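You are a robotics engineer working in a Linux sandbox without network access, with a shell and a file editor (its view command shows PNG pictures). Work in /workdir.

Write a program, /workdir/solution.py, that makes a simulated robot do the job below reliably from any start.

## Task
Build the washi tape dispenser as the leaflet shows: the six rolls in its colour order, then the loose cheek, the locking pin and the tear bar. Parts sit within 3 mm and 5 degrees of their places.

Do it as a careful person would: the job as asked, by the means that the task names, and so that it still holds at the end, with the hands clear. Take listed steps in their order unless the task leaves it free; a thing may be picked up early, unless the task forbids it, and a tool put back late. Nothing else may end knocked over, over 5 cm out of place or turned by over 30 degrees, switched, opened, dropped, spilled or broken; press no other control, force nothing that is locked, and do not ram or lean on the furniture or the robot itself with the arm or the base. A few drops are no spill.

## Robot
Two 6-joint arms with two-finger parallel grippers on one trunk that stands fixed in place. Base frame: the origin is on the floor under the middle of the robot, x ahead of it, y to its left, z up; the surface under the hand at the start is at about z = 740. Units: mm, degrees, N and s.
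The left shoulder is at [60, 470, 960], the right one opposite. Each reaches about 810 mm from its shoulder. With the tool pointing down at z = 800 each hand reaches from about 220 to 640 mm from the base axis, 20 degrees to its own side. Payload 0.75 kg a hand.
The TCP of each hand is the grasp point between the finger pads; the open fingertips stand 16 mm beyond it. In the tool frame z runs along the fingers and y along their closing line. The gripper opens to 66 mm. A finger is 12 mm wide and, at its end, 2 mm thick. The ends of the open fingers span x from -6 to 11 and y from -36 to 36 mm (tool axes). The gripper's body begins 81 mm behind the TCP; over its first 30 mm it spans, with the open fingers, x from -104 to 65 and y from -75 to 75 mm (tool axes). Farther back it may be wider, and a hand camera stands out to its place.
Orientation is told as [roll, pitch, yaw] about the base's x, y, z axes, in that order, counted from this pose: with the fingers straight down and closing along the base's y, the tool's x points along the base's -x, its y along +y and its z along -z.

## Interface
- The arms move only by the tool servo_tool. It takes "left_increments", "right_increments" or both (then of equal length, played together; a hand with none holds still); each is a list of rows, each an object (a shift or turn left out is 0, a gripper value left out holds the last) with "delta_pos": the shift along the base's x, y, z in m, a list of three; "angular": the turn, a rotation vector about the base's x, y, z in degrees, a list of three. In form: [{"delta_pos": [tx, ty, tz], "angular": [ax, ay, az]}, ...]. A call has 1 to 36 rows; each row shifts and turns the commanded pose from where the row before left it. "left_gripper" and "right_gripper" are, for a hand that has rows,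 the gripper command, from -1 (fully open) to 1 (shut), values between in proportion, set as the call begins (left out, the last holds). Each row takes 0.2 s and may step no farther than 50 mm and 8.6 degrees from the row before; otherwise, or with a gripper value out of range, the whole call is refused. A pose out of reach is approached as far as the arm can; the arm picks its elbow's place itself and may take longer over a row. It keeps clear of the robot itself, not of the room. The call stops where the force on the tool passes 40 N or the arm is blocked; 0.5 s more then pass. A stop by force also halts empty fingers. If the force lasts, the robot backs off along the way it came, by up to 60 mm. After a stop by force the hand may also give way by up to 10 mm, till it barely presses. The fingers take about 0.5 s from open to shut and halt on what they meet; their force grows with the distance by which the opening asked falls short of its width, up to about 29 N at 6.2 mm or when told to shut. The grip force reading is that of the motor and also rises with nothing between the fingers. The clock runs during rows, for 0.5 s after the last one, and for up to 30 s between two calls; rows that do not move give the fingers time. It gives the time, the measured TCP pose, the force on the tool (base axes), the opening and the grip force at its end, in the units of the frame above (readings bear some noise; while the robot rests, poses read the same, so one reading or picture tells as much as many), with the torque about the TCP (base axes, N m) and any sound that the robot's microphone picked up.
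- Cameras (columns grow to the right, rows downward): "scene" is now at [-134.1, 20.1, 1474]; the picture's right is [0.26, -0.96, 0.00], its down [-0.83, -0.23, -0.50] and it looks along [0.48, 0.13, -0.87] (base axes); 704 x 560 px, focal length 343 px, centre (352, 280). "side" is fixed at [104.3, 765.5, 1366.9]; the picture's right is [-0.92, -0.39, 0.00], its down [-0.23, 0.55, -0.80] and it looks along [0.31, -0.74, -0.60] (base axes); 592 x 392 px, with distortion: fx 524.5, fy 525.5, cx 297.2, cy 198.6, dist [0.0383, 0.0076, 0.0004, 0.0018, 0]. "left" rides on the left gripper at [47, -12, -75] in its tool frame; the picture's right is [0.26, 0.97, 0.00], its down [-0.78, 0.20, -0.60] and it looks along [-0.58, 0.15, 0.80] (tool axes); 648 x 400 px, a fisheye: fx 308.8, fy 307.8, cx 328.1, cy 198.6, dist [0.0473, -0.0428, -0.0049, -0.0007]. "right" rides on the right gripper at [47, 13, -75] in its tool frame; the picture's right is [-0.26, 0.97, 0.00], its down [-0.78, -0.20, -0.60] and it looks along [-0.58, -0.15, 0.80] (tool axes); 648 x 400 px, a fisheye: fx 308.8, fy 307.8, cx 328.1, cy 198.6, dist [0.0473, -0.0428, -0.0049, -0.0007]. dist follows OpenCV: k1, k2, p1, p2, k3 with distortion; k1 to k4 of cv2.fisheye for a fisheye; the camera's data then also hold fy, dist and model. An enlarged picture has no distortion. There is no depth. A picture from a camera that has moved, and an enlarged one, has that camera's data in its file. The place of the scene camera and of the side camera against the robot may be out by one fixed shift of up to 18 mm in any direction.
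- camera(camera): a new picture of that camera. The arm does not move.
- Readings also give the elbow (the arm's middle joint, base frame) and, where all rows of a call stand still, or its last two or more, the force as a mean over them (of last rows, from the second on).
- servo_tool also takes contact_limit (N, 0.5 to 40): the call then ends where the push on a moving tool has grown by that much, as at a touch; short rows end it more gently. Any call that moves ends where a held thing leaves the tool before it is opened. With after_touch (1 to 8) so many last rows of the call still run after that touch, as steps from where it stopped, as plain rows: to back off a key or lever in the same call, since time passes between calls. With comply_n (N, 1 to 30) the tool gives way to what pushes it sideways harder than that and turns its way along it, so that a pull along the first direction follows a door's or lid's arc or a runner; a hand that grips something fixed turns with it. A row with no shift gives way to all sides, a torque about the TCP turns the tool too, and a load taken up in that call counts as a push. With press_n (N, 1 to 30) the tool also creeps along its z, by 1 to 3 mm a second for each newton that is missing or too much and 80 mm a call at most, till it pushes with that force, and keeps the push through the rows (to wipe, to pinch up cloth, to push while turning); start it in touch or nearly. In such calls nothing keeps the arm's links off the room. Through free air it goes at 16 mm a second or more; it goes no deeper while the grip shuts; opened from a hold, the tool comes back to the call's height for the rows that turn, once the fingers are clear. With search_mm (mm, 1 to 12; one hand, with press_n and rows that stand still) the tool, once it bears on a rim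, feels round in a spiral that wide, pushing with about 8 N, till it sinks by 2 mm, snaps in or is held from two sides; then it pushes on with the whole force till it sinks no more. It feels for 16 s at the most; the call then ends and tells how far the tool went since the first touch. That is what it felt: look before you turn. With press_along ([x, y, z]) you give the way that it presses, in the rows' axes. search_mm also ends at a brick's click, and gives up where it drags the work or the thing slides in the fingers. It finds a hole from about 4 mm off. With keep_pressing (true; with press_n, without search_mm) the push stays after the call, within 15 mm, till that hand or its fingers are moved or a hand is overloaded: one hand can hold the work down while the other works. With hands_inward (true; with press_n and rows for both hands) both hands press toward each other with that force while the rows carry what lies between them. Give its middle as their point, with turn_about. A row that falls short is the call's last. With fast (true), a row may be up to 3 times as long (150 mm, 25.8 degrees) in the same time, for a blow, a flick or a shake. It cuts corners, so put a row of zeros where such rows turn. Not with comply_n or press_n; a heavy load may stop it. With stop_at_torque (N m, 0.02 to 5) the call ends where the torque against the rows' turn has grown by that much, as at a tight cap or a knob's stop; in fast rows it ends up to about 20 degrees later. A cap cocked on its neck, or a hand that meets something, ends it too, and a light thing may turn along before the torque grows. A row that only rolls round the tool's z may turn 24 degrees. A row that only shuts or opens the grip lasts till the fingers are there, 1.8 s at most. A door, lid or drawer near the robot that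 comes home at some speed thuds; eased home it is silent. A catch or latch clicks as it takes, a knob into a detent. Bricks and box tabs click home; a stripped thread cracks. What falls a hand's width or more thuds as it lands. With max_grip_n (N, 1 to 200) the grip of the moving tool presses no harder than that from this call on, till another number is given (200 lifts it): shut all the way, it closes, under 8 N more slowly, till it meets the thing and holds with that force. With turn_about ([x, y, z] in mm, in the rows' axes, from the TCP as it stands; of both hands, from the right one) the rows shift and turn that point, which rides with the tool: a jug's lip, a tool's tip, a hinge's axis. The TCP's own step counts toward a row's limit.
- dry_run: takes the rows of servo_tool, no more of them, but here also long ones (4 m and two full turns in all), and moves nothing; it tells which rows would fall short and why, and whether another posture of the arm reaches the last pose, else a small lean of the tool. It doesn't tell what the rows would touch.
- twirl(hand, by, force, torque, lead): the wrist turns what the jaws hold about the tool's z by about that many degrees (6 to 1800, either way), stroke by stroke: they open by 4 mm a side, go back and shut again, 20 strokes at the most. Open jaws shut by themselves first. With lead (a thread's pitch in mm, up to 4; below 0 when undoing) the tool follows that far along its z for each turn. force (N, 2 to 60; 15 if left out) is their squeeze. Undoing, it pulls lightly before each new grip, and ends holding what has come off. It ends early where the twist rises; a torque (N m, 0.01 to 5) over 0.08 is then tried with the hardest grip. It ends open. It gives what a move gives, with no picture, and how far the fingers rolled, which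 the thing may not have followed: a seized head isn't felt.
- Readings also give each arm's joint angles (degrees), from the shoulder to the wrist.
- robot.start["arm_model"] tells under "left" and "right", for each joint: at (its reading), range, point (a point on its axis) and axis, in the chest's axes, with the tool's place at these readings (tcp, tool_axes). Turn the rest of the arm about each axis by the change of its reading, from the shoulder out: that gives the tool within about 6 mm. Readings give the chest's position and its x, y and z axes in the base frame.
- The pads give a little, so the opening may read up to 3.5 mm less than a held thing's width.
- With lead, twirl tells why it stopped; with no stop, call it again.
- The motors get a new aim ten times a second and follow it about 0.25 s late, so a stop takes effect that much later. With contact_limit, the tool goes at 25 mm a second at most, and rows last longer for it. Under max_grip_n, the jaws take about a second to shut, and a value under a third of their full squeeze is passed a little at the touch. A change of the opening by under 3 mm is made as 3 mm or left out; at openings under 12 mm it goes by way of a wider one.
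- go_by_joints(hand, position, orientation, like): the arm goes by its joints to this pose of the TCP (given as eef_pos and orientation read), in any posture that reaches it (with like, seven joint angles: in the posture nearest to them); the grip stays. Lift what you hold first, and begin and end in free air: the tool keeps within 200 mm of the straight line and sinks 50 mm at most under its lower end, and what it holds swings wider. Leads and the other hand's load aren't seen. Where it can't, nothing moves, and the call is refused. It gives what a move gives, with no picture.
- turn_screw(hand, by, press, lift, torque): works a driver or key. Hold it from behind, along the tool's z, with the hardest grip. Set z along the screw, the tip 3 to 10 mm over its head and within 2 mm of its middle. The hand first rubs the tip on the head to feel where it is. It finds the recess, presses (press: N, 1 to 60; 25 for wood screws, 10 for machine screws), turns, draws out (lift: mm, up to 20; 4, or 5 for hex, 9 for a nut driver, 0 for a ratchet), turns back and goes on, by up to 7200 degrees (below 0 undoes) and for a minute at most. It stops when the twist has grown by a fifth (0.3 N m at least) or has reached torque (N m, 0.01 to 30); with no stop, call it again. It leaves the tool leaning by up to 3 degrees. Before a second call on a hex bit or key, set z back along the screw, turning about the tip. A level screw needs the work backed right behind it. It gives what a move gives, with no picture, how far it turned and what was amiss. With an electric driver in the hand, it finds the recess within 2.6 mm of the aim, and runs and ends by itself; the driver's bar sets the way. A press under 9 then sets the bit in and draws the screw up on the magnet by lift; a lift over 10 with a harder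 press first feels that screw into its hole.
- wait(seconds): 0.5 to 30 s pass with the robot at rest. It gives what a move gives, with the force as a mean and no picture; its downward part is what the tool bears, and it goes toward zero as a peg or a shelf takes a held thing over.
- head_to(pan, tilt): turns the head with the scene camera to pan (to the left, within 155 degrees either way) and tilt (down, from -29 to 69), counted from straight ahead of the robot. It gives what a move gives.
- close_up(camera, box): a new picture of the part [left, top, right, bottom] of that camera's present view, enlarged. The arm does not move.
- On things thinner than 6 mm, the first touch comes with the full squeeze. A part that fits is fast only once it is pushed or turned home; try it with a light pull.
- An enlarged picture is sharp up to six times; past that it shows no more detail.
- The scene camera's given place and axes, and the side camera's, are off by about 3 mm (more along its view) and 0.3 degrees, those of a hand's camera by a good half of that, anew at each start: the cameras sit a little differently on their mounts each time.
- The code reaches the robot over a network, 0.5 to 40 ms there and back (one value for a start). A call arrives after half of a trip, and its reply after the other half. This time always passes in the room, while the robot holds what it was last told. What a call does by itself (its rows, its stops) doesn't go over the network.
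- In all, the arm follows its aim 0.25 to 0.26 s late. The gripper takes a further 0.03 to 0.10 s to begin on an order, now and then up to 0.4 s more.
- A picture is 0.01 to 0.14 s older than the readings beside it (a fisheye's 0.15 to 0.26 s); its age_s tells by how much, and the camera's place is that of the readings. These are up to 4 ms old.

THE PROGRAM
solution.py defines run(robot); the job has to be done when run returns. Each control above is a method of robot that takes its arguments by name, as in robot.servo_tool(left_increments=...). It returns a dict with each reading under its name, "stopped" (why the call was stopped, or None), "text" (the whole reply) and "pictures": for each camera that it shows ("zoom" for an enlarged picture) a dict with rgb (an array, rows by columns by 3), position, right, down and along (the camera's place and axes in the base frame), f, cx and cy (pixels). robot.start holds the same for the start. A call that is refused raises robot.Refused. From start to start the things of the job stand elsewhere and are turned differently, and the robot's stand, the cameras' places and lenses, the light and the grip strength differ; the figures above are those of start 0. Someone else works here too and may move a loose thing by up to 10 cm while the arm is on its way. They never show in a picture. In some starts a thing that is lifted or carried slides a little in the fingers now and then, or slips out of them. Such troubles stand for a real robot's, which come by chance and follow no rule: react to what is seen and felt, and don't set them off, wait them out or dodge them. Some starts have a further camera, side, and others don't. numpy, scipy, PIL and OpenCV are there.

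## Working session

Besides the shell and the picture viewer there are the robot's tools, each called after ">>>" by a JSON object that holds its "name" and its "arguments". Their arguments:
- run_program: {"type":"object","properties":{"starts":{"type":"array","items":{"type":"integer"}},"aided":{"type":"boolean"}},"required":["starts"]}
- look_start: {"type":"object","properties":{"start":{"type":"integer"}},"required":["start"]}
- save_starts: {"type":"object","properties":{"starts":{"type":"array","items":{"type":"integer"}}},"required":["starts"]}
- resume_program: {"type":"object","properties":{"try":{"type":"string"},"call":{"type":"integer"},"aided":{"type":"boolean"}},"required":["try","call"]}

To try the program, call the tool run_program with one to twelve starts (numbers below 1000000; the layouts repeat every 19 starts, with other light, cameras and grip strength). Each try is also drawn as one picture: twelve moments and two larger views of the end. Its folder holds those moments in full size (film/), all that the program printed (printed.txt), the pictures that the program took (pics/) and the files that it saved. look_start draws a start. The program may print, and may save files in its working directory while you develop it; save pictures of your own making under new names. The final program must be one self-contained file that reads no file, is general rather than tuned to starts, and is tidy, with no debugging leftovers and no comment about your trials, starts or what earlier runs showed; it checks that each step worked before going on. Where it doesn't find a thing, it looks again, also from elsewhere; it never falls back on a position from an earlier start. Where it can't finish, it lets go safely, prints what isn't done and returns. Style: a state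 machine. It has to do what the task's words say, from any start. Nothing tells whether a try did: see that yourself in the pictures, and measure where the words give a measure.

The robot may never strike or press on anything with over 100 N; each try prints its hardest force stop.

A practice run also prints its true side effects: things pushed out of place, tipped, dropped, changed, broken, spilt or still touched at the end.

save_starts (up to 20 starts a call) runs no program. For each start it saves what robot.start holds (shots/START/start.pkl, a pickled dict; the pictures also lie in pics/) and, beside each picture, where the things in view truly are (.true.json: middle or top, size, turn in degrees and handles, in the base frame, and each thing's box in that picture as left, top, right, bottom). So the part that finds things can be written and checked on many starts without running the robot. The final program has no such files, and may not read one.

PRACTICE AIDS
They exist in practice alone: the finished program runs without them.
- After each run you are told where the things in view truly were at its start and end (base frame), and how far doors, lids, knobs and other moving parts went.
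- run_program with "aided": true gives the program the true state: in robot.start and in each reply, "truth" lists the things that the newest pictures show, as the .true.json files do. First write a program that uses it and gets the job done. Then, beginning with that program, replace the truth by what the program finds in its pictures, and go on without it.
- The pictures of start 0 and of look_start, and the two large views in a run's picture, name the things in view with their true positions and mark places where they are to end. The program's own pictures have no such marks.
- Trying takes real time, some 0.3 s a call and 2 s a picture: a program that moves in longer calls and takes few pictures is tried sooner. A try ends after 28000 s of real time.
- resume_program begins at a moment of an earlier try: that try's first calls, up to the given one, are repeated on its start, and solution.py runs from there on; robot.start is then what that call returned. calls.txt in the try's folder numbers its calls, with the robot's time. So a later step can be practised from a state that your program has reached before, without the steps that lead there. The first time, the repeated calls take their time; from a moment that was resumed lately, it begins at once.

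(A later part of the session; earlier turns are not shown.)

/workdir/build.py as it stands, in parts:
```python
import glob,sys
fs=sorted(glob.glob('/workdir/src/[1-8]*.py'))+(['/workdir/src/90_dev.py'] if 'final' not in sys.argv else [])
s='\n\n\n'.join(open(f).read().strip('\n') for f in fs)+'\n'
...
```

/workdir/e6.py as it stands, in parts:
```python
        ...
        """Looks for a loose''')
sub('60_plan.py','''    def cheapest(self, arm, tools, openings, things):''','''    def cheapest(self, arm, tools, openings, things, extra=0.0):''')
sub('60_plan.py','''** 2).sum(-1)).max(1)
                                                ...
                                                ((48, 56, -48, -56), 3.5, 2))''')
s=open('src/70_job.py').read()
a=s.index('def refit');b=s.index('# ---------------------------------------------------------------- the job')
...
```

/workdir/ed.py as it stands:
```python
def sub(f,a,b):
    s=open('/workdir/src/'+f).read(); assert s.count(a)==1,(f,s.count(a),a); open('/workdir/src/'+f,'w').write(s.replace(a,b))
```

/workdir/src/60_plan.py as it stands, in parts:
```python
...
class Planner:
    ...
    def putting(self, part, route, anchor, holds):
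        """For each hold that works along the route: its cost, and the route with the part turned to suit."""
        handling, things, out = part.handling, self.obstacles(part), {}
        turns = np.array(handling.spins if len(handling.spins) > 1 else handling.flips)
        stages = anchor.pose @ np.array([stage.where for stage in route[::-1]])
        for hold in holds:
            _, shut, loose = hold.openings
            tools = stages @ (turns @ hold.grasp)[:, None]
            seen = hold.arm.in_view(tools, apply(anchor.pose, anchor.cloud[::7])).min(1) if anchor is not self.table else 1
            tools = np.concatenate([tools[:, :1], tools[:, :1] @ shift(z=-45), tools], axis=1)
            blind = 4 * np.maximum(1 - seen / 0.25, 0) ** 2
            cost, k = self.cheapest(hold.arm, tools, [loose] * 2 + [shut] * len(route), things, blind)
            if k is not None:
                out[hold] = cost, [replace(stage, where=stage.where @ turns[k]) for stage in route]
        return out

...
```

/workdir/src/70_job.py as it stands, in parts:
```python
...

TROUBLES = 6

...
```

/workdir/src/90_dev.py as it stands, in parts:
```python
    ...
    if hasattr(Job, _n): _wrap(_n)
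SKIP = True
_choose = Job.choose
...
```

```bash
cd /workdir; cat src/50_arm.py src/40_world.py
```

```text
# ---------------------------------------------------------------- an arm

DOWN = turn(y=180)
# Sections of a finger in tool axes: z, x from and to, y from and to (counted from the pad).
FINGER = np.array([(15.5, -3, 8, 0, 2.5), (-10, -11, 12.5, 0, 12.5), (-35, -19, 17, 6, 22), (-40, -22, 27, 5, 28),
                   (-70, -22, 24, 6, 28)])
PALM = np.vstack([box_points(centre, half, 0, 18) for centre, half in (
    ((0, 0, -90.5), (35, 75, 20.5)), ((-67, 0, -108), (37, 23, 27)), ((47.5, 0, -82.5), (17.5, 25, 17.5)),
    ((0, 0, -170), (35, 30, 60)))])


def finger_mesh(side):
    return Mesh(solid(2, [(z, np.array([(a, c), (b, c), (b, d), (a, d)]) * (1, side)) for z, a, b, c, d in FINGER], BLACK))


def finger_points():
    points = []
    for z in np.r_[15.5:-20:-3.5, -25:-71:-7.5]:
        a, b, c, d = (np.interp(-z, -FINGER[:, 0], column) for column in FINGER.T[1:])
        points += [(x, y, z) for x in (a, (a + b) / 2, b) for y in (c, d)]
    return np.array(points)


class Arm:
    """One arm with its hand camera.

    The joint readings are off by unknown amounts, which a Kalman filter learns from the hand camera:
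    bias holds six joint offsets, a shift, and a six-fold remainder that fades as the hand moves on.
    The joints are soft and stick, so each command leads by their droop, by their play along the way
    they are to go, and by a share of the misses so far.
    """

    UPPER, FOREARM, HAND = (59.55, 0, 300), 300.0, 199.7
    LOW, HIGH = np.array([-170, -98, 25, -165, 12, -169]), np.array([170, 68.5, 168, 165, 122, 169])
    PLAY, STILL = np.array([0.13, 0.84, 0.48, 0.16, 0.25, 0.15]), np.array([0.025, 0.025, 0.03, 0.06, 0.06, 0.1])
    REMAINDER = np.array([1.5, 1.5, 1.5, 0.5, 0.5, 0.5])
    UNKNOWN = np.diag(np.r_[0.8, 1.2, 2.5, 3, 2.5, 3, 7, 7, 2, REMAINDER] ** 2)
    PAD = finger_points()
    PUSH = 8.0

    def __init__(self, robot, name):
        side = 1 if name == 'left' else -1
        self.robot, self.name = robot, name
        self.shoulder = np.array(robot.start['chest position']) + (60, 470 * side, 0)
        self.signs = np.array([-side, 1, 1, -side, 1, -side])
        self.home = shift(290, 450 * side, 1030) @ DOWN
        self.tool = Node(name, shift())
        self.camera = Node('camera', shift(), self.tool)
        self.fingers = [Node('finger', shift(), self.tool, finger_mesh(s)) for s in (1, -1)]
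        self.grip, self.settled, self.held, self.white = Node('grip', shift(), self.tool), shift(), None, None
        self.bias = np.zeros(15)
        self.spread = self.UNKNOWN.copy()
        self.note(robot.start)
        self.camera.local = inv(self.frames(self.joints)[-1]) @ camera_pose(robot.start['pictures'][name])
        self.aim = pose(self.frames(self.joints)[-1][:3, 3], DOWN[:3, :3])
        self.lead = self.free_lead = np.r_[self.droop(self.aim)[:3], 0, 0, 0]
        self.learn(self.sensitivity()[:3], np.zeros(3), np.full(3, 9.0))

    # kinematics

    def frames(self, joints):
        """The frame after each joint, and the tool's."""
        out, t = [], pose(self.shoulder)
        for k, offset in enumerate((0, 0, self.UPPER, (0, 0, self.FOREARM), 0, 0)):
            t = t @ pose(offset, rot((0, joints[k], 0) if k in (1, 2, 4) else (0, 0, joints[k])))
            out.append(t)
        return out + [t @ shift(z=self.HAND)]

    def jacobian(self, joints):
        *frames, tool = self.frames(joints)
        axes = np.array([frame[:3, 1 if k in (1, 2, 4) else 2] for k, frame in enumerate(frames)])
        levers = tool[:3, 3] - np.array(frames)[:, :3, 3]
        return np.hstack([np.radians(np.cross(axes, levers)), axes]).T

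    def tool_at(self, joints):
        """Where the tool truly is at these joint readings."""
        return changed(self.frames(joints + self.bias[:6])[-1], self.bias[9:] + np.r_[self.bias[6:9], 0, 0, 0])

    def solve(self, tools):
        """The joint readings that put the tool at these true poses; not a number where none do."""
        tools = np.asarray(tools)
        axes = rot(-self.bias[12:]) @ tools[..., :3, :3]
        wrist = tools[..., :3, 3] - self.bias[6:9] - self.bias[9:12] - self.HAND * axes[..., 2] - self.shoulder
        x, y, z = np.moveaxis(wrist, -1, 0)
        upper, bend = np.hypot(*self.UPPER[::2]), np.arctan2(*self.UPPER[::2])
        cosine = (x * x + y * y + z * z - upper ** 2 - self.FOREARM ** 2) / (2 * upper * self.FOREARM)
        elbow, waist = np.arccos(np.where(np.abs(cosine) < 1, cosine, np.nan)), np.arctan2(y, x)
        lift = np.arctan2(np.hypot(x, y), z) - np.arctan2(self.FOREARM * np.sin(elbow), upper + self.FOREARM * np.cos(elbow))
        cw, sw, cp, sp = np.cos(waist), np.sin(waist), np.cos(lift + elbow), np.sin(lift + elbow)
        forearm = np.moveaxis(np.array([[cw * cp, sw * cp, -sp], [-sw, cw, 0 * cw], [cw * sp, sw * sp, cp]]), (0, 1), (-2, -1))
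        m = np.moveaxis(forearm @ axes, (-2, -1), (0, 1))
        joints = [waist, lift - bend, elbow + bend, np.arctan2(m[1, 2], m[0, 2]), np.arccos(np.clip(m[2, 2], -1, 1)),
                  np.arctan2(m[2, 1], -m[2, 0])]
        return np.degrees(np.stack(joints, -1)) - self.bias[:6]

    def spare(self, joints):
        """Degrees left to the nearer limit of each joint."""
        return np.nan_to_num(np.minimum(joints - self.LOW, self.HIGH - joints), nan=-99)

    def room(self, joints, opening, things):
        """The least clearance of hand and forearm at these joint readings."""
        tool, elbow = self.tool_at(joints), self.frames(joints + self.bias[:6])[2][:3, 3]
        finger = self.PAD + (0, opening / 2, 0)
        points = np.vstack([apply(tool, np.vstack([finger, finger * (1, -1, 1), PALM])),
                            np.linspace(apply(tool, (0, 0, -self.HAND)), elbow, 8)])
        return clearance(points, np.repeat([1.0, 7.0, 50.0], [2 * len(finger), len(PALM), 8]), things)

    def in_view(self, tools, points):
        """For each of these tool poses, the share of the points that the camera has in view beyond the fingers."""
        cameras = tools @ self.camera.local
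        right, down, along = np.moveaxis((points - cameras[..., None, :3, 3]) @ cameras[..., :3, :3], -1, 0)
        return ((np.abs(right) < 0.9 * along) & (np.abs(down + 0.5 * along) < 0.4 * along)).mean(-1)

    # what the readings and the camera tell

    def note(self, reply):
        angles = np.delete(reply[self.name + '_joint angles'], 2) * self.signs
        turned = Rotation.from_euler('xyz', reply[self.name + '_orientation'], degrees=True).as_matrix()
        miss = change(self.frames(angles)[-1], pose(reply[self.name + '_eef_pos'], turned) @ DOWN)
        rows = np.vstack([np.eye(6), self.jacobian(angles)])
        self.joints = angles + np.linalg.lstsq(rows, np.r_[np.zeros(6), miss], rcond=None)[0]
        self.opening = reply[self.name + '_gripper_width']
        self.tool.local = self.tool_at(self.joints)
        for finger, side in zip(self.fingers, (1, -1)):
            finger.local = shift(y=side * self.opening / 2)

    def sensitivity(self):
        return np.hstack([self.jacobian(self.joints + self.bias[:6]), np.eye(6, 3), np.eye(6)])

    def doubt(self):
        """How far the tool may be from where it is thought to be."""
        rows = self.sensitivity()
        return np.sqrt(np.diag(rows @ self.spread @ rows.T) + np.repeat([0.7, 0.3], 3) ** 2)

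    def learn(self, rows, miss, noise):
        gain = self.spread @ rows.T @ np.linalg.inv(rows @ self.spread @ rows.T + np.diag(noise ** 2))
        self.bias += gain @ miss
        self.spread -= gain @ rows @ self.spread

    def mistrust(self):
        """What was learned may have come from a thing that had been moved."""
        self.spread += self.UNKNOWN / 3

    def seen_at(self, where, doubt):
        self.learn(self.sensitivity(), change(self.tool_at(self.joints), where), doubt + np.repeat([0.5, 0.15], 3))
        self.bias[9:] += change(self.tool_at(self.joints), where)
        self.tool.local = self.tool_at(self.joints)

    def picture(self):
        picture = self.robot.close_up(camera=self.name, box=[124, 0, 524, 400])['pictures']['zoom']
        self.camera.local = inv(self.frames(self.joints)[-1]) @ camera_pose(picture)
        view = View(picture, self.camera, self.white)
        self.white = view.white
        return view

    # moving

    def droop(self, tool):
        """How the tool hangs below its command and tips out of it."""
        out = (tool[:3, 3] - self.shoulder) * (1, 1, 0)
        return np.r_[0, 0, -0.04 * np.linalg.norm(out), 0.0036 * np.cross((0, 0, 1), out) - 0.74 * tool[:3, 1]]

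    def command(self, aims, opening=None):
        """Sends the command through these joint positions."""
        rows, before = [], self.tool.local
        for aim in aims:
            aim = self.frames(aim)[-1]
            aim = changed(aim, self.lead - self.droop(aim))
            step = change(self.aim, aim)
            count = int(max(gap(self.aim, aim) / (45, 8))) + 1
            rows += [{'delta_pos': (step[:3] / count / 1000).tolist(), 'angular': (step[3:] / count).tolist()}] * count
            self.aim = aim
        grip = {} if opening is None else {self.name + '_gripper': float(np.clip(1 - opening / 33, -1, 1))}
        for first in range(0, len(rows), 36):
            reply = self.robot.servo_tool(**{self.name + '_increments': rows[first:first + 36]}, **grip)
            self.note(reply)
            if reply['stopped']:
                self.aim = self.frames(self.joints)[-1]
                break
        keep = np.exp(-np.linalg.norm(change(before, self.tool.local) / np.repeat([200, 60], 3)))
        fade = np.r_[np.ones(9), np.full(6, keep)]
        self.bias *= fade
        self.spread = self.spread * np.outer(fade, fade) + np.diag((1 - fade ** 2) * np.r_[np.zeros(9), self.REMAINDER ** 2])
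        self.tool.local = self.tool_at(self.joints)
        if reply['stopped']:
            raise Trouble(f"the {self.name} arm stopped: {reply['stopped']}")

    def follow(self, path, gain=0.8, most=8.0, opening=None):
        """Runs through these joint readings, then leads by a share of the miss more, up to most mm."""
        if self.spare(np.array(path)).min() < -2:
            raise Trouble(f'the {self.name} arm cannot reach there')
        aims, at, way = [], self.joints, np.zeros(6)
        for joints in path:
            moves = np.abs(joints - at) > self.STILL
            at, way = np.where(moves, joints, at), np.where(moves, np.sign(joints - at), way)
            play = self.PLAY + (0, 0.47 * np.sin(np.radians(joints[1])), 0, 0, 0, 0)
            aims += [joints + way * play] if aims else [self.joints + way * play, joints + way * play]
        self.command(aims + aims[-1:], opening)
        miss = change(self.frames(self.joints)[-1], self.frames(path[-1])[-1])
        self.lead = self.lead + miss * min(gain, most / (np.linalg.norm(miss[:3]) + 1e-6))

    def travel(self, path, gain=0.8, opening=None):
        """Follows a path through free air, and keeps the lead that the arm needs there."""
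        self.follow(path, gain, opening=opening)
        self.free_lead = self.lead

    def straight(self, goal, stride):
        """Poses on the straight way from the tool to the goal."""
        start = self.tool.pose
        count = int(max(gap(start, goal) / (stride, stride / 3))) + 1
        return [changed(start, change(start, goal) * k / count) for k in range(1, count + 1)]

    def go(self, goal, within=1.5):
        """Goes straight to a pose through free air."""
        for _ in range(4):
            self.travel(self.solve(self.straight(goal, 12)), 0.6)
            if (gap(self.tool.pose, goal) < (within, within / 2)).all():
                break

    def feel(self, goal, stride, within=0.9):
        """Goes to a pose in short steps, with a few newtons at most. Tells whether nothing held it up."""
        way = self.straight(goal, stride)
        for where in way:
            lags, lead = [], self.lead
            while len(lags) < 4 and min(lags, default=np.inf) > (within if where is way[-1] else 2.2):
                self.follow([self.solve(where)], 0.3, 1.0)
                extra = self.lead - self.free_lead
                self.lead = self.free_lead + extra * min(1, self.PUSH / (np.linalg.norm(extra[:3]) + 1e-6))
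                lags.append(gap(self.tool.pose, where)[0])
            if min(lags) > 2.2:
                self.lead = lead
                self.rest()
                return False
        return True

    def drag(self, goal):
        """Draws something heavy to a pose: the command runs ahead till the load follows."""
        way = self.straight(goal, 8)
        for where in way + way[-1:] * 4:
            self.follow([self.solve(where)], 0.5, 4.0)
            if gap(self.tool.pose, goal)[0] < 6 or gap(self.tool.pose, where)[0] > 30:
                break

    def take(self, part, grasp, seat):
        """The part rides between the fingers, which have centred it and set it square when the tool was at seat."""
        off = change(shift(), inv(seat) @ part.pose @ grasp)
        self.grip.local = self.settled = changed(shift(), off * (1, 0, 1, 0, 1, 0))
        self.held, part.parent, part.local = part, self.grip, inv(grasp)

    def rest(self, opening=None, rows=2):
        """Takes the lead off the command, so that the arm stays without pressing, and sets the fingers."""
        self.command([self.joints] * rows, opening)


# ---------------------------------------------------------------- what lies where

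class Trouble(Exception):
    """A step has not worked out."""


class Thing(Node):
    def __init__(self, name, kind):
        super().__init__(name, None, None, kind.mesh)
        self.kind = kind
        points = kind.mesh.points
        self.middle = (points.min(0) + points.max(0)) / 2
        self.radius = np.linalg.norm(points - self.middle, axis=1).max()
        self.cloud = np.vstack([box_points(*block, 9) for block in kind.blocks])

    @property
    def centre(self):
        return apply(self.pose, self.middle)

    def slack(self, far=2.0):
        """How far the thing may be from where it is thought to rest."""
        if self.parent is not None:
            return [far, far / 2, far / 2, 1.5, 1.5, 1.5]
        tilt = self.kind.wobble
        return [far, far, tilt / 2, tilt, tilt, far]

    def distance(self, points, where=None):
        """Distance of points from the thing; below zero inside it."""
        local, out = apply(inv(self.pose if where is None else where), points), np.inf
        for centre, half, rounding in self.kind.blocks:
            q = np.abs(local - centre) - half
            across = np.hypot(*np.maximum(q[:, 1:] + rounding, 0).T) + np.minimum(q[:, 1:].max(1) + rounding, 0) - rounding
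            out = np.minimum(out, np.hypot(np.maximum(q[:, 0], 0), np.maximum(across, 0))
                             + np.minimum(np.maximum(q[:, 0], across), 0))
        return out


def box_points(centre, half, rounding, step):
    """Points on the skin of a box whose edges along x are rounded."""
    grid = np.stack(np.meshgrid(*[np.linspace(-1, 1, int(2 * h / step) + 2) for h in half]), -1).reshape(-1, 3)
    points = grid[np.abs(grid).max(1) == 1] * half
    core = np.clip(points[:, 1:], rounding - np.array(half[1:]), np.array(half[1:]) - rounding)
    out = points[:, 1:] - core
    points[:, 1:] = core + out * np.minimum(1, rounding / (np.linalg.norm(out, axis=1, keepdims=True) + 1e-9))
    return points + centre


def clearance(points, margins, things):
    """The least room that the points have beyond their margins, against the things and the table."""
    least = (points[:, 2] - TABLE - margins).min()
    margins = np.broadcast_to(margins, len(points))
    for thing in things:
        near = np.linalg.norm(points - thing.centre, axis=1) < thing.radius + margins + 30
        if near.any():
            least = min(least, (thing.distance(points[near]) - margins[near]).min())
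    return min(least, 30.0)


class Head:
    """The scene camera: finds things anywhere on the table."""

    def __init__(self, robot, things):
        self.robot, self.things = robot, things
        self.mount = Node('head', shift())
        self.camera = Node('scene', shift(), self.mount)
        self.white, self.whole, self.views, self.wide = None, None, [], None
        self.error = np.zeros(6)

    def aim(self, pan, tilt):
        self.robot.head_to(pan=pan, tilt=tilt)
        picture = self.robot.camera(camera='scene')['pictures']['scene']
        given = camera_pose(picture)
        self.given = pose(given[:3, 3])
        self.mount.local, self.camera.local = changed(self.given, self.error), pose(rotation=given[:3, :3])
        self.whole = View(picture, self.camera, self.white)
        self.white = self.whole.white
        self.forget()

    def forget(self):
        """Something has moved, so the pictures at hand are stale."""
        self.views, self.wide = [], None

    def known(self):
        return [thing for thing in self.things if thing.located]

    def enlarged(self, points):
        pixels, size = self.whole.project(points), self.whole.size
        half = np.clip((np.ptp(pixels, axis=0) / size).max(), 1 / 6, 1) * size / 2
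        middle = np.clip((pixels.min(0) + pixels.max(0)) / 2, half, size - half)
        box = [int(round(n)) for n in np.r_[middle - half, middle + half]]
        return View(self.robot.close_up(camera='scene', box=box)['pictures']['zoom'], self.camera, self.white)

    def overview(self):
        if self.wide is None:
            self.wide = self.enlarged([(200, 520, TABLE), (200, -520, TABLE), (900, 0, 1050)])
        return self.wide

    def view_of(self, point, radius):
        """An enlarged picture that holds this ball."""
        ball = point + radius * np.vstack([np.eye(3), -np.eye(3)])
        for view in self.views:
            pixels = view.project(ball)
            if (pixels > 0).all() and (pixels < view.size).all():
                return view
        self.views.append(self.enlarged(point + (ball - point) * 1.15))
        return self.views[-1]

    def sightings(self, thing):
        """Spots on the table where unexplained patches of the thing's material show, best first."""
        view, material = self.overview(), thing.kind.material
        others = [other for other in self.known() if other is not thing]
        _, paint, owner = view.render(others)
        sheet = np.isin(owner, [k for k, other in enumerate(others) if other.name == 'leaflet'])
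        told = cv2.dilate(np.uint8((paint == material) | sheet), np.ones((5, 5), np.uint8))
        patch = cv2.morphologyEx(np.uint8((view.share[material] > 0.4) & (told == 0)), cv2.MORPH_CLOSE, np.ones((3, 3), np.uint8))
        _, _, stats, centres = cv2.connectedComponentsWithStats(patch)
        height = apply(thing.kind.lies[0], thing.middle)[2]
        spots, found = view.on_level(centres[1:], TABLE + height), []
        plain = cv2.blur(view.share[GREY], (61, 61))
        for spot, pixel, area in zip(spots, centres[1:].astype(int), stats[1:, cv2.CC_STAT_AREA]):
            size = area * (np.linalg.norm(spot - self.camera.pose[:3, 3]) / view.f / thing.radius) ** 2
            if area >= 6 and 120 < spot[0] < 950 and abs(spot[1]) < 750:
                found.append((abs(np.log(size / 0.8)) - 3 * plain[pixel[1], pixel[0]], spot))
        return [spot for _, spot in sorted(found, key=lambda item: item[0])]

    def guesses(self, thing, view, spot, lies, limit):
        """The likeliest resting poses near a spot, by the match of outline and materials."""
        things, found = [other for other in self.known() if other is not thing] + [thing], []
        for lie in lies:
            round_ = np.ptp(apply(lie, thing.mesh.points), axis=0)
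            period = 1 if abs(round_[0] - round_[1]) < 1 else thing.kind.period
            for yaw in np.arange(0, period, 15 if thing.radius < 60 else 10):
                where = shift(z=TABLE) @ turn(z=yaw) @ lie
                centre = apply(where, thing.middle)
                where[:2, 3] += (view.on_level(view.project(spot), centre[2]) - centre)[:2]
                thing.put(where)
                step, gain = view.best_shift(things, [thing], limit)
                found.append((gain, pose(view.on_level(view.project(thing.centre) + step, centre[2]) - thing.centre) @ where))
        return [where for gain, where in sorted(found, key=lambda item: -item[0])[:4] if gain > 0]

    def settle(self, thing, view, far=6.0, reaches=(18, 10, 5, 3)):
        """Fits one loose thing; tells how well and over what length its outline is borne out."""
        wanted = [other for other in self.known() if other.rides_on(thing)]
        return Fit([view], self.known(), wanted, {thing: thing.slack(far)}, reaches).support(thing)

    def borne(self, thing):
        """Whether the thing rests on the table or on a holder, as far as the holders are known."""
        points = apply(thing.pose, thing.cloud)
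        holders = [other for other in self.things if other.kind.material == WALNUT]
        return points[:, 2].min() < TABLE + 2.5 or any(not other.located or other.distance(points).min() < 3 for other in holders)

    def find(self, thing):
        """Looks for a loose thing where it last was, then all over the table."""
        best = thing.kind.proof, None
        if thing.located and thing.parent is None:
            share, length = self.settle(thing, self.view_of(thing.centre, thing.radius + 15), 2.0, (8, 5, 3))
            if share > thing.kind.proof + 0.07 and length > 80:
                return True
            best = max(best, (share * min(length / 120, 1), thing.local), key=lambda item: item[0])
        thing.put(None)
        spots = self.sightings(thing)[:5]
        for lies, spot in itertools.product((thing.kind.lies[:1], thing.kind.lies[1:]), spots):
            view = self.view_of(spot, thing.radius + 30)
            for where in self.guesses(thing, view, spot, lies, 110):
                thing.put(where)
                share, length = self.settle(thing, view)
                if share * min(length / 120, 1) > best[0] and self.borne(thing):
                    best = share * min(length / 120, 1), thing.local
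            if best[0] > thing.kind.proof + 0.12:
                break
        thing.put(best[1])
        return thing.located

    def level(self):
        """Sets the camera's height and tilt by the known sizes of all that rests on the table."""
        loose = [thing for thing in self.known() if thing.kind.material != GREY and thing.parent is None]
        free = {self.mount: [0, 0, 12, 0.3, 0.3, 0], **{thing: thing.slack(20) for thing in loose}}
        Fit(self.views, self.known(), loose, free, (9, 5, 3), {self.mount: self.given})
        self.error = change(self.given, self.mount.local)

    def free_table(self, points):
        """Which of these points on the table plane do lie on the table."""
        view = self.overview()
        deck = [thing for thing in self.known() if thing.name == 'deck']
        standing, hidden = (cv2.dilate(np.uint8(view.render(things)[2] >= 0), np.ones((13, 13), np.uint8)) > 0
                            for things in ([thing for thing in self.known() if thing not in deck], deck))
        bare = ((cv2.blur(view.share[GREY], (3, 3)) > 0.5) | standing) & ~hidden
        bare = cv2.erode(np.uint8(bare), np.ones((5, 5), np.uint8))
        u, v = np.moveaxis(np.clip(view.project(points), 0, view.size - 1).astype(int), -1, 0)
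        return bare[v, u] > 0


class Leaflet:
    """The sheet on its easel: a title over four by three panels, of which 2 to 7 each add a roll."""

    CORNERS = np.array([(x, y) for y in (273, 186, 99) for x in (-200, -100, 0, 100)], float)
    INK = np.vstack([[(x, 288) for x in range(-180, 121, 30)], CORNERS[1:7] + (64, -54), CORNERS[1:7] + (88, -9),
                     [(-175, 213), (-150, 206), (-125, 206), (20, 44), (45, 54), (50, 35), (75, 31)],
                     [(x, y) for x in (112, 150, 190) for y in (28, 69)]])
    PAPER = np.vstack([CORNERS[:11] + (50, -9), CORNERS[:11] + (32, -7), CORNERS[[0, 7, 8, 9, 10]] + (14, -81),
                       CORNERS[:8] + (90, -30), [(150, 288), (175, 288), (125, 15), (175, 15), (182, 83)]])

    def __init__(self, head, thing):
        self.head, self.thing = head, thing

    @staticmethod
    def on_sheet(points):
        return apply(SHEET, np.insert(np.asarray(points, float), 2, 0, axis=-1))

    def contrast(self, view, guesses, blur):
        """For each (x, y, yaw): how much darker the picture is at the sheet's ink than at its paper."""
        shade = cv2.GaussianBlur(view.tone[..., 2], (0, 0), blur * view.f / 1000).clip(-1.0, 0.0)
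        marks, out = self.on_sheet(np.vstack([self.INK, self.PAPER])), np.zeros(len(guesses))
        for yaw in np.unique(guesses[:, 2]):
            rows = guesses[:, 2] == yaw
            points = apply(turn(z=yaw), marks) + np.insert(guesses[rows, :2], 2, TABLE, axis=1)[:, None]
            seen = cv2.remap(shade, np.float32(view.project(points)), None, cv2.INTER_LINEAR, None, cv2.BORDER_CONSTANT, -0.4)
            ink, paper = seen[:, :len(self.INK)], seen[:, len(self.INK):]
            out[rows] = paper.mean(1) - ink.mean(1) - paper.std(1) / 2
        return out

    def search(self, view, around, spans, steps, blur):
        axes = [middle + np.arange(-span, span + 0.1, step) for middle, span, step in zip(around, spans, steps)]
        guesses = np.stack(np.meshgrid(*axes), -1).reshape(-1, 3)
        scores = self.contrast(view, guesses, blur)
        return guesses[scores.argmax()], scores.max()

    def find(self):
        view = self.head.overview()
        best, _ = self.search(view, (620, 50, -90), (280, 500, 80), (8, 8, 5), 5)
        best, score = self.search(view, best, (12, 12, 6), (2, 2, 1), 2)
        self.thing.put(shift(best[0], best[1], TABLE) @ turn(z=best[2]) if score > 0.3 else None)
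        return score > 0.3

    def read(self):
        """The rolls' colours in the order of the panels, or None where they can't be told."""
        where = self.thing.pose
        view = self.head.enlarged(apply(where, self.on_sheet([(x, y) for x in (-220, 220) for y in (-10, 310)])))
        best, _ = self.search(view, (where[0, 3], where[1, 3], yaw_of(where)), (10, 10, 3), (1, 1, 0.5), 2)
        self.thing.put(shift(best[0], best[1], TABLE) @ turn(z=best[2]))
        patches = [np.mgrid[78:99, -20:1].reshape(2, -1).T, np.mgrid[55:76, -70:-38].reshape(2, -1).T]
        votes = []
        for corner in self.CORNERS[1:7]:
            pixels = view.project(apply(self.thing.pose, self.on_sheet(corner + np.vstack(patches))))
            u, v = np.clip(pixels, 0, view.size - 1).astype(int).T
            votes.append(view.share[-len(COLOURS):, v, u].mean(1))
        order = [COLOURS[k] for k in np.argmax(votes, 1)]
        return order if len(set(order)) == len(COLOURS) and np.max(votes, 1).min() > 0.03 else None
```

```bash
cd /workdir; cat src/30_vision.py src/27_parts.py; cat p1.py; cat lg.sh
```

```text
# ---------------------------------------------------------------- pictures

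class Node:
    """A frame that rides on its parent: a thing with a model, a hand or a camera."""

    def __init__(self, name, local, parent=None, mesh=None):
        self.name, self.local, self.parent, self.mesh = name, local, parent, mesh

    @property
    def pose(self):
        return self.local if self.parent is None else self.parent.pose @ self.local

    @property
    def located(self):
        return self.local is not None and (self.parent is None or self.parent.located)

    def put(self, where, parent=None):
        self.parent = parent
        self.local = where if parent is None else inv(parent.pose) @ where

    def rides_on(self, node):
        return self is node or (self.parent is not None and self.parent.rides_on(node))


def camera_pose(picture):
    axes = np.array([picture['right'], picture['down'], picture['along']], float).T
    u, _, v = np.linalg.svd(axes)
    return pose(picture['position'], u @ v)


def tones(rgb):
    """Per pixel: log red over green, log blue over green, log brightness."""
    level = np.log(np.asarray(rgb, np.float32) + 8)
    red, green, blue = np.moveaxis(level, -1, 0)
    return np.stack([red - green, blue - green, (red + 2 * green + blue) / 4], -1)


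def classify(tone):
    """Share of each material in explaining tones that are counted from the table's."""
    flat = tone.reshape(-1, 3)
    out = np.zeros((len(MATERIALS), len(flat)), np.float32)
    for name, mean, spread, ties in PALETTE:
        cov = np.eye(3)
        cov[[0, 0, 1], [1, 2, 2]] = cov[[1, 2, 2], [0, 0, 1]] = ties
        root = np.linalg.inv(np.linalg.cholesky(cov * np.outer(spread, spread))).astype(np.float32)
        d = (flat - np.float32(mean)) @ root.T
        out[MATERIALS.index(name)] += np.prod(np.diag(root)) / (1 + np.einsum('ij,ij->i', d, d) / 8) ** 6
    out /= out.sum(0) + 1e-4
    return out.reshape((-1,) + tone.shape[:-1])


class View:
    """An enlarged picture, white-balanced on the table, and the camera frame that took it.

    white is the table's tone in that camera; without it, it is taken from this picture.
    """

    def __init__(self, picture, camera, white=None):
        self.camera, self.rgb = camera, picture['rgb']
        self.f, self.centre = picture['f'], np.array([picture['cx'], picture['cy']]) - 0.5
        self.size = np.array(self.rgb.shape[1::-1])
        self.tone = tones(cv2.GaussianBlur(np.float32(self.rgb), (0, 0), 0.9))
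        self.white = self.work_area_tone() if white is None else white
        self.tone -= self.table_tone(self.white)
        self.share = classify(self.tone)

    def work_area_tone(self):
        v, u = np.mgrid[:self.size[1]:4, :self.size[0]:4].reshape(2, -1)
        x, y, _ = self.on_level(np.c_[u, v], TABLE).T
        tone = self.tone[v, u][(x > 250) & (x < 620) & (np.abs(y) < 450)]
        return np.median(tone[tone[:, 2] > np.percentile(tone[:, 2], 80) - 0.5], 0)

    def table_tone(self, white):
        tone = self.tone[::6, ::6].reshape(-1, 3)
        plain = tone[(np.linalg.norm(tone[:, :2] - white[:2], axis=1) < 0.12) & (tone[:, 2] > white[2] - 0.6)]
        return np.median(plain, 0) if len(plain) > 300 else white

    def pixels(self, local):
        return self.f * local[..., :2] / np.maximum(local[..., 2:], 1e-3) + self.centre

    def project(self, points):
        return self.pixels(apply(inv(self.camera.pose), points))

    def on_level(self, pixels, height):
        """Where the rays of these pixels meet a level plane."""
        camera = self.camera.pose
        flat = (np.asarray(pixels, float) - self.centre) / self.f
        rays = np.insert(flat, 2, 1.0, axis=-1) @ camera[:3, :3].T
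        return camera[:3, 3] + rays * (height - camera[2, 3]) / np.minimum(rays[..., 2:], -1e-3)

    def render(self, things, scale=1.0):
        """Inverse depth, material and index of the thing for each pixel (-1 where there is none)."""
        width, height = (self.size * scale).astype(int)
        near = np.zeros((height, width), np.float32)
        paint, owner = np.full((2, height, width), -1, np.int8)
        f, centre = self.f * scale, (self.centre + 0.5) * scale - 0.5
        xs, ys = np.float32((np.arange(width) - centre[0]) / f), np.float32((np.arange(height) - centre[1]) / f)
        for number, thing in enumerate(things):
            mesh = thing.mesh
            points, normals, offsets, shows = mesh.seen(inv(self.camera.pose) @ thing.pose)
            paints = np.where(shows, mesh.paint, GREY)
            flat = f * points[:, :2] / np.maximum(points[:, 2:], 8) + centre
            if points[:, 2].max() < 8 or (flat.max(0) < 0).any() or (flat.min(0) > (width, height)).any():
                continue
            fixed, depths = np.round(flat * 8).astype(np.int32), np.maximum(points[:, 2], 8).tolist()
            for k in np.flatnonzero(offsets < -1e-3):
                corners = fixed[mesh.faces[k]]
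                x, y, w, h = cv2.boundingRect(corners >> 3)
                x0, y0, x1, y1 = max(x, 0), max(y, 0), min(x + w + 1, width), min(y + h + 1, height)
                if x1 <= x0 or y1 <= y0:
                    continue
                mask = cv2.fillPoly(np.zeros((y1 - y0, x1 - x0), np.uint8), [corners - (8 * x0, 8 * y0)], 1, shift=3)
                a, b, c = (normals[k] / offsets[k]).tolist()
                own = [depths[i] for i in mesh.faces[k]]
                value = np.minimum(a * xs[x0:x1] + (b * ys[y0:y1] + c)[:, None], 1 / min(own))
                box = np.s_[y0:y1, x0:x1]
                wins = (value > near[box]) & mask.view(bool)
                near[box][wins], paint[box][wins], owner[box][wins] = value[wins], paints[k], number
        return near, paint, owner

    def best_shift(self, things, wanted, limit, scale=0.25):
        """The shift in pixels that best lays the wanted things on their materials, and its gain."""
        _, paint, owner = self.render(things, scale)
        own = np.isin(owner, [things.index(thing) for thing in wanted])
        pad = int(limit * scale)
        score = np.zeros((2 * pad + 1, 2 * pad + 1), np.float32)
        small = lambda layer: cv2.resize(layer, paint.shape[::-1], interpolation=cv2.INTER_AREA)
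        for k in np.unique(paint[own & (paint > BLACK)]):
            proof = (1.6 * small(self.share[k]) + 0.6 * small(self.share[BLACK]) - 0.6) * (own | (paint != k))
            score += cv2.matchTemplate(np.pad(proof, pad), np.float32(own & (paint == k)), cv2.TM_CCORR)
        score -= 0.02 * np.hypot(*np.mgrid[-pad:pad + 1, -pad:pad + 1])
        best = np.unravel_index(score.argmax(), score.shape)
        return (np.array(best[::-1]) - pad) / scale, float(score[best])

    def contours(self, things, wanted):
        """Points on the visible edges of the wanted things, with the materials on their two sides."""
        near, paint, _ = self.render(things)
        farthest, out = cv2.erode(near, np.ones((3, 3), np.uint8)), []
        for thing in wanted:
            t, mesh = inv(self.camera.pose) @ thing.pose, thing.mesh
            points, _, _, front = mesh.seen(t)
            front = front[mesh.sides]
            shown = (front[:, 0] != front[:, 1]) | (front.all(1) & mesh.marked)
            shown &= (points[mesh.edges, 2] > 8).all(1)
            edges = mesh.edges[shown]
            span = np.diff(self.pixels(points)[edges], axis=1)[:, 0]
            length = np.linalg.norm(span, axis=1) + 1e-6
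            count = np.clip(np.round(length / 5), 1, 150).astype(int)
            which = np.repeat(np.arange(len(edges)), count)
            along = (np.arange(len(which)) - (np.cumsum(count) - count)[which] + 0.5) / count[which]
            ends = mesh.points[edges[which]]
            model = ends[:, 0] + along[:, None] * (ends[:, 1] - ends[:, 0])
            local = apply(t, model)
            at, normal = self.pixels(local), (span[:, ::-1] * (1, -1) / length[:, None])[which]
            keep = np.flatnonzero(((at > 5) & (at < self.size - 6)).all(1))
            look = lambda image, step: image[tuple(np.round(at[keep] + step * normal[keep]).astype(int).T[::-1])]
            keep = keep[look(farthest, 0) * (local[keep, 2] - 0.6) < 1]
            sides = np.maximum(np.c_[look(paint, -3), look(paint, 3)], GREY)
            telling = (sides != BLACK).all(1) & (np.sort(sides) != (WOOD, BRASS)).any(1)
            keep, sides = keep[telling], sides[telling]
            step = np.abs(look(near, -3) - look(near, 3)) * local[keep, 2] ** 2
            weight = np.minimum(length / count / 5, 1) * mesh.stress[shown]
            if len(keep):
                out.append(Contour(self, thing, model[keep], normal[keep], sides, weight[which][keep], step))
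        return out


class Contour:
    """Edge points of one thing in one view, and where the picture shows them."""

    def __init__(self, view, thing, model, normal, sides, weight, step):
        self.view, self.thing, self.model, self.normal, self.sides = view, thing, model, normal, sides
        self.plain = sides[:, 0] == sides[:, 1]
        self.weight = weight * np.where(self.plain, np.where(step > 4, 0.4, 0.2), 1.0)

    def match(self, reach):
        """Searches across each edge for the step that best parts its two materials."""
        view, count = self.view, len(self.model)
        at = view.project(apply(self.thing.pose, self.model))
        steps = np.arange(-reach - 4, reach + 5)
        line = at[:, None] + steps[:, None] * self.normal[:, None]
        aside = 1.5 * (self.normal[:, ::-1] * (1, -1))[:, None]
        read = lambda image, where: cv2.remap(image, np.float32(where), None, cv2.INTER_LINEAR, None, cv2.BORDER_REPLICATE)
        level = np.float32(view.rgb)
        level = sum(read(level, line + k * aside) for k in (-1, 0, 1)) / 3
        level = cv2.GaussianBlur(level, (5, 1), 0.9)
        slope = np.linalg.norm(level[:, 5:-3] - level[:, 3:-5], axis=2) / (level.mean((1, 2))[:, None] + 15)
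        share = np.array([read(layer, line) for layer in view.share])
        share[BRASS] += share[WOOD]
        before = lambda p: sum(p[:, k:k + 2 * reach + 1] for k in range(3)) / 3
        after = lambda p: sum(p[:, 6 + k:6 + k + 2 * reach + 1] for k in range(3)) / 3
        first, second = (share[self.sides[:, k], np.arange(count)] for k in (0, 1))
        parting = (before(first) - after(first) + after(second) - before(second)) / 2
        parting = np.where(self.plain[:, None], 0.6 * np.minimum(before(first), after(first)), parting)
        dark = np.maximum(before(share[BLACK]), after(share[BLACK]))
        peak = np.zeros_like(slope, bool)
        peak[:, 1:-1] = (slope[:, 1:-1] >= slope[:, :-2]) & (slope[:, 1:-1] > slope[:, 2:])
        quality = peak * np.clip(parting, 0, 1) * np.clip((slope - 0.03) / 0.12, 0, 1) * (dark < 0.5)
        best = (quality * np.sqrt(slope) / (1 + (steps[4:-4] / reach) ** 2)).argmax(1).clip(1, 2 * reach - 1)
        a, b, c = (slope[np.arange(count), best + k] for k in (-1, 0, 1))
        offset = best - reach + np.clip((c - a) / np.maximum(4 * b - 2 * a - 2 * c, 1e-6), -0.5, 0.5)
        self.quality = np.clip(quality[np.arange(count), best] * 2.5, 0, 1)
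        self.found = at + offset[:, None] * self.normal
        self.open = dark[:, reach] < 0.5

    def misses(self):
        """Pixels between model and picture across each edge, the points, and the pixels' slope by them."""
        view = self.view
        points = apply(self.thing.pose, self.model)
        camera = view.camera.pose
        local = apply(inv(camera), points)
        miss = ((view.pixels(local) - self.found) * self.normal).sum(1)
        slope = np.c_[self.normal, -(self.normal * local[:, :2]).sum(1) / local[:, 2]] * view.f / local[:, 2:]
        return miss, points, slope @ camera[:3, :3].T

    def jacobian(self, nodes, points, slope):
        blocks = []
        for node in nodes:
            sign = int(self.thing.rides_on(node)) - int(self.view.camera.rides_on(node))
            axes = sign * (np.eye(3) if node.parent is None else node.parent.pose[:3, :3])
            blocks += [slope @ axes, np.radians(np.cross(points - node.pose[:3, 3], slope) @ axes)]
        return np.hstack(blocks)


class Fit:
    """Moves the free frames till the edges of the wanted things lie on those in the views.

    free gives for each frame how far it may be off (mm and degrees, in its parent's axes), counted
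    from where it is now or from the local pose given for it in origins.
    """

    def __init__(self, views, things, wanted, free, reaches=(14, 9, 5, 3), origins=None):
        nodes = list(free)
        origin = [(origins or {}).get(node, node.local) for node in nodes]
        stiffness = 1 / np.maximum(np.concatenate([free[node] for node in nodes]), 1e-3) ** 2
        for reach in reaches:
            self.contours = [c for view in views for c in view.contours(things, wanted)]
            for scale in (reach / 2, reach / 3.5):
                for contour in self.contours:
                    contour.match(reach)
                for _ in range(3):
                    normal = np.diag(stiffness)
                    pull = stiffness * np.concatenate([change(o, n.local) for o, n in zip(origin, nodes)])
                    for contour in self.contours:
                        miss, points, slope = contour.misses()
                        rows = contour.jacobian(nodes, points, slope)
                        weight = 0.5 * contour.weight * contour.quality / (1 + (miss / scale) ** 2) ** 2
                        normal += rows.T @ (rows * weight[:, None])
                        pull += rows.T @ (weight * miss)
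                    for node, step in zip(nodes, np.linalg.solve(normal, -pull).reshape(-1, 6)):
                        node.local = changed(node.local, step)
        self.doubt = dict(zip(nodes, np.sqrt(np.diag(np.linalg.inv(normal))).reshape(-1, 6)))

    def outline(self, thing, within=1.8):
        """Pixels of the thing's unhidden outline: those that the pictures bear out, and all of them."""
        agreed = total = 0.0
        for contour in self.contours:
            if contour.thing is thing:
                weight = 5 * contour.weight * contour.open * ~contour.plain
                agreed += weight @ (contour.quality / (1 + (contour.misses()[0] / within) ** 4))
                total += weight.sum()
        return agreed, total

    def support(self, thing, within=1.8):
        """The share of the thing's outline that the pictures bear out, and its length in pixels."""
        agreed, total = self.outline(thing, within)
        return agreed / (total + 10), agreed


# ---------------------------------------------------------------- the things of the job

TABLE = 740.0
# The stand's x runs along the axle from the fixed cheek to the tenon; the slots lie toward -y.
AXLE = shift(0, 7, 56)
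ROLL_PLACES = [AXLE @ shift(x, 0, -1.7) for x in -51.8 + 15.71 * np.arange(6)]
CHEEK_PLACE, PIN_PLACE, BAR_PLACE = AXLE @ shift(43), shift(55.2, 7, 12), shift(-12.5, -32, 44)
CHEEK_OUTLINE = rounded([(-50, -44, 0), (30, -44, 0), (30, 28, 11.6), (-24.1, 28, 7.9), (-28, 6, 0), (-36.3, 6, 1.9),
                         (-36.3, -6, 0), (-41.7, -6, 0), (-41.7, 6, 1.9), (-50, 6, 1.9)])
SHEET = turn(x=62)


@dataclass(eq=False)
class Kind:
    """What is known of a sort of thing.

    blocks: (centre, half size, rounding about x) of the room it takes. lies: how it can rest, above
    the table. period: the turn about the vertical that leaves it alike. wobble: its tilt at rest.
    proof: the share of its outline that a picture must bear out.
    """
    mesh: Mesh
    blocks: list
    material: int
    lies: list
    period: float = 360.0
    wobble: float = 0.1
    proof: float = 0.68


def stand_kind():
    at = AXLE[:3, 3]
    plate = [(z, oblong(87.5 - cut, 49 - cut, 3.8 - cut))
             for z, cut in ((0, 3.5), (1.05, 1.05), (3.5, 0), (8.5, 0), (10.95, 1.05), (12, 3.5))]
    mesh = Mesh(solid(2, plate, TEAL), solid(0, [(-76, CHEEK_OUTLINE), (-60, CHEEK_OUTLINE)], WOOD, at),
                lathe(0, [(-60, 13.6), (32, 13.6), (35, 10.6)], WOOD, at),
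                solid(0, [(x, oblong(h, h, 0.8)) for x, h in ((35, 9.1), (67.5, 9.1), (70, 6.6))], WOOD, at),
                lathe(2, [(8, 3.65), (9.15, 3.65)], WALNUT, at + (55.2, 0, 0)))
    blocks = [((0, 0, 6), (87.5, 49, 6), 0), ((-68, 9, 48), (8, 28, 36), 8), ((-68, -31, 37), (8, 12, 25), 0),
              ((-12.5, 7, 56), (47.5, 13.5, 13.5), 13.5), ((52.5, 7, 56), (17.5, 9, 9), 0)]
    return Kind(mesh, blocks, TEAL, [shift()])


def roll_kind(colour):
    paint = MATERIALS.index(colour)
    section = [(-7.5, 15.35), (-7.5, 16.3), (-7.5, 22.2), (7.5, 22.2), (7.5, 16.3), (7.5, 15.35)]
    mesh = Mesh(lathe(0, section, [GREY, paint, paint, paint, GREY, GREY], closed=True))
    lies = [shift(z=27), shift(z=22.2), shift(z=7.5) @ turn(y=-90)]
    return Kind(mesh, [((0, 0, 0), (7.5, 22, 22), 22)], paint, lies, 180, 1.0)


def cheek_kind():
    hole = [(-9.6, -44), (-9.6, -9.6), (-9.6, 9.6), (9.6, 9.6), (9.6, -9.6), (-9.6, -9.6), (-9.6, -44)]
    outline = np.vstack([CHEEK_OUTLINE[:1], hole, CHEEK_OUTLINE[1:]])
    lies = [shift(z=44), shift(z=8) @ turn(y=90), shift(z=8) @ turn(y=-90), shift(z=30) @ turn(x=-90)]
    return Kind(Mesh(solid(0, [(-8, outline), (8, outline)], WOOD)),
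                [((0, 2, -8), (8, 28, 36), 8), ((0, -38, -19), (8, 12, 25), 0)], WOOD, lies)


def pin_kind():
    mesh = Mesh(lathe(2, [(0, 0.9), (1.1, 2.2), (3.6, 2.95), (76.5, 2.95)], BRASS),
                lathe(2, [(76.5, 8), (89, 8), (90.2, 7.75), (91.1, 7.1), (91.75, 6.2), (92, 5)], WALNUT),
                tips=lambda x, y, z: z < 4)
    return Kind(mesh, [((0, 0, 38), (3, 3, 38), 0), ((0, 0, 84), (8, 8, 8), 0)], BRASS,
                [shift(z=4), shift(z=3) @ turn(y=86.2)], 360, 1.5)


def bar_kind():
    outline = np.array([(-69, 32), (-69, 6), (-45, 6), (-45, 0), (45, 0), (45, 6), (69, 6), (69, 32)], float)
    return Kind(Mesh(solid(1, [(-2, outline), (2, outline)], BRASS), graze=0.2, tips=lambda x, y, z: (abs(x) > 68) & (z > 31)),
                [((0, 0, 19), (69, 2, 13), 0), ((0, 0, 3), (45, 2, 3), 0)], BRASS,
                [shift(z=20), shift(z=2) @ turn(x=90)], 360, 1.0)


def rest_kind():
    half = np.array([(26, 0), (26, 4.6), (21.5, 4.6), (21.5, 10), (13.4, 10), (13.4, 4.6)])
    outline = np.vstack([half, half[::-1] * (-1, 1)])
    return Kind(Mesh(solid(0, [(-85, outline), (85, outline)], WALNUT)),
                [((0, 0, 2.5), (85, 26, 2.5), 0), ((0, 0, 5), (85, 21.5, 5), 0)], WALNUT, [shift()], 180, proof=0.55)


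def block_kind():
    return Kind(Mesh(cuboid((195, 44, 26), WALNUT, (0, 0, 13))), [((0, 0, 13), (97.5, 22, 13), 0)], WALNUT,
                [shift()], 180, proof=0.5)


def leaflet_kind():
    outline = np.array([(0, 0), (193, 0), (141, 265)], float)
    blocks = [((0, 100 + z * 0.27, z), (210, 95 - z * 0.27 + 5, 10), 0) for z in range(10, 271, 20)]
    return Kind(Mesh(solid(0, [(-210, outline), (210, outline)], GREY)), blocks, GREY, [shift()])


def deck_kind():
    """The robot's own plate, which reaches over the near edge of the table."""
    return Kind(Mesh(cuboid((300, 1100, 20), BLACK, (0, 0, 0))), [((0, 0, 0), (150, 550, 10), 0)], GREY, [shift()])


from world import *
ims=[]
for st in (map(int,sys.argv[1:]) if sys.argv[1:] else range(19)):
    T=world(st);r=FR(st);arms=[Arm(r,'left'),Arm(r,'right')];P=Planner(arms,lambda:list(T.values()),lambda p:p[...,0]>250);S=T['stand'];t0=time.time()
    if st in(5,9): T['leaflet'].put(shift(640,0,740)@turn(z=-90))
    w=P.handy_spot(S) if os.environ.get('DRAW') else None;d=[round(np.linalg.norm(apply(S.pose,p)[:2]-a.shoulder[:2])) for a in arms for p in((88,7,0),(30,-32,0))]
    im=np.full((450,400,3),255,np.uint8)
    def draw(t,c):
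        for p in apply(t.pose,t.cloud): cv2.circle(im,(int(225-p[1]/2.2),int(450-p[0]/2.2)),1,c,-1)
    for t in T.values(): draw(t,(0,0,0))
    if w is not None:
        pl=P.transfer(S,S.pose,[Stage(S.pose),Stage(w)],P.table);d=(gap(S.pose,w)[0].round(),pl.hold and pl.hold.arm.name,round(pl.cost,1));S.put(w);draw(S,(0,0,255))
    out=f'{st:2d} {S.local[0,3]:4.0f} {S.local[1,3]:4.0f} {yaw_of(S.pose):5.0f} |'
    for n in ORDER+['cheek','pin','bar']:
        p=T[n];out+=' '
        for leg in range(3):
            pl=P.plan(p,S)
            if not pl.hold: out+='INF';break
            out+=pl.hold.arm.name[0]+('T' if pl.anchor is P.table else '')+'%.1f'%pl.cost
            e=pl.anchor.pose@pl.route[-1].where
            if gap(e,S.pose@p.place)[0]<2.5: break
            if pl.anchor is S: p.put(S.pose@AXLE@shift(pl.route[-1].where[0,3],0,-1.7),S)
            else: p.put(shift(z=1)@e);draw(p,(255,0,0))
        p.put(S.pose@p.place,S)
    print(out,*d,'%.0fs'%(time.time()-t0),flush=True);ims.append(im)
montage([cv2.copyMakeBorder(i[:400],0,0,0,0,0) for i in ims],'pics/a.png',5,330)
#!/bin/bash
# lg.sh RUN t0 t1 [pattern]
awk -v a=$2 -v b=$3 '$1+0>=a && $1+0<=b' runs/$1/dev.txt | grep -E "${4:-.}" | sed -E 's/ +/ /g; s/\[ /[/g; s/ \]/]/g; s/\. / /g; s/\.\]/]/g' | cut -c1-${5:-200}
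```

```bash
cd /workdir; python3 - <<'E'
from ed import sub
sub('60_plan.py','blind = 4 * np.maximum(1 - seen / 0.25, 0) ** 2','blind = 5 * np.maximum(1 - seen / 0.13, 0) ** 2')
sub('90_dev.py','SKIP = True','SKIP = False')
sub('70_job.py','TROUBLES = 6','TROUBLES = 10')
E
python3 build.py; (DRAW=1 timeout 500 python3 p1.py 0 1 2 3 4 5 6 7 8 9 > /tmp/a.txt &  DRAW=1 timeout 500 python3 p1.py 10 11 12 13 14 15 16 17 18 > /tmp/b.txt; wait); cat /tmp/a.txt /tmp/b.txt
```

```text
1901 lines
 0  383  -12   162 | r1.1 l0.9 l0.8 r0.6 l0.6 r0.6 r0.3 l0.4 l0.0 519 537 534 583 8s
 1  354  107   -93 | l2.3 l1.0 l1.3 r2.4 l1.0 l1.1 r1.1 l0.4 l0.0 540 470 572 607 8s
 2  496   44   -81 | r5.3 l7.5l2.2 l8.2l2.8 r2.2 l7.7r2.5 r1.8 r3.8 l6.9 l0.2 686 616 626 630 18s
 3  387  -21   -48 | r1.3 r1.3 lT8.1r0.7 r0.9 r4.3 r1.3 r1.5 r6.6 l0.2 676 625 551 518 18s
 4  360    0    69 | r5.0l1.1 l0.6 l0.6 r4.5l0.6 l0.6 r6.2 rT11.6l0.1 l0.5 l0.6 112.0 left 0.0 17s
 5  375   15   -15 | r1.9 l2.5 l2.5 r1.5 l2.5 r1.5 r1.3 l1.2 l0.8 97.0 left 0.2 7s
 6  396   57   -44 | r1.8 l4.3l1.0 l4.3l1.0 r1.3 l4.3 r1.2 r1.7 l1.4 l0.0 619 567 620 588 16s
 7  330   15    94 | r4.5l1.2 l0.6 l0.6 r3.0 l0.6 r2.9 rT9.4l0.6 l0.4 l0.0 127.0 left 0.2 10s
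 8  375  -15    10 | r4.0 l1.5 l1.6 r2.3 l1.6 r2.3 r1.4 l1.1 l2.8 116.0 left 0.3 6s
 9  360   75   -66 | r1.7 l2.0 l2.0 r1.0 l2.0 r0.9 r0.1 l0.4 l0.0 86.0 left 0.4 6s
10  330  -45    94 | r2.2 l0.9 l0.7 r1.3 l0.6 r1.3 r1.2 l0.4 l0.4 148.0 left 0.7 5s
11  405   75   -76 | r3.0 l2.4 l2.4 r2.2 l2.4 r1.1 r0.4 l0.8 l0.0 94.0 left 0.8 9s
12  330  -45    94 | r2.2 l0.9 l0.8 r1.3 l0.7 r1.3 r3.7 l0.4 l0.4 105.0 right 0.3 5s
13  375  -45   145 | r1.1 l1.3 l1.2 r0.6 l0.7 r0.6 r0.3 l0.6 l0.6 112.0 left 0.9 7s
14  465   15   -19 | r4.0 r2.9 r4.6 r3.3 r3.0 r3.0 r7.8 l8.1 l1.0 55.0 left 0.9 15s
15  375   15  -144 | r1.2 l0.8 l0.8 r0.6 l0.9 r0.6 r1.3 l0.4 l0.0 102.0 left 0.5 7s
16  360  -45    63 | r4.4r1.1 l0.9 l0.7 r2.8 l0.7 r2.8 rT11.1l0.9 l0.4 l5.1 169.0 right 1.6 11s
17  345  -45    82 | rT12.9r3.4 l0.9 l1.7 r2.4 l0.7 l2.7 rT10.1l0.2 l0.4 l1.5 104.0 left 0.2 17s
18  345  -45   109 | r1.4 l1.1 l0.9 r1.1 l0.6 r1.0 r1.8 l0.4 l0.3 77.0 right 0.2 6s
```

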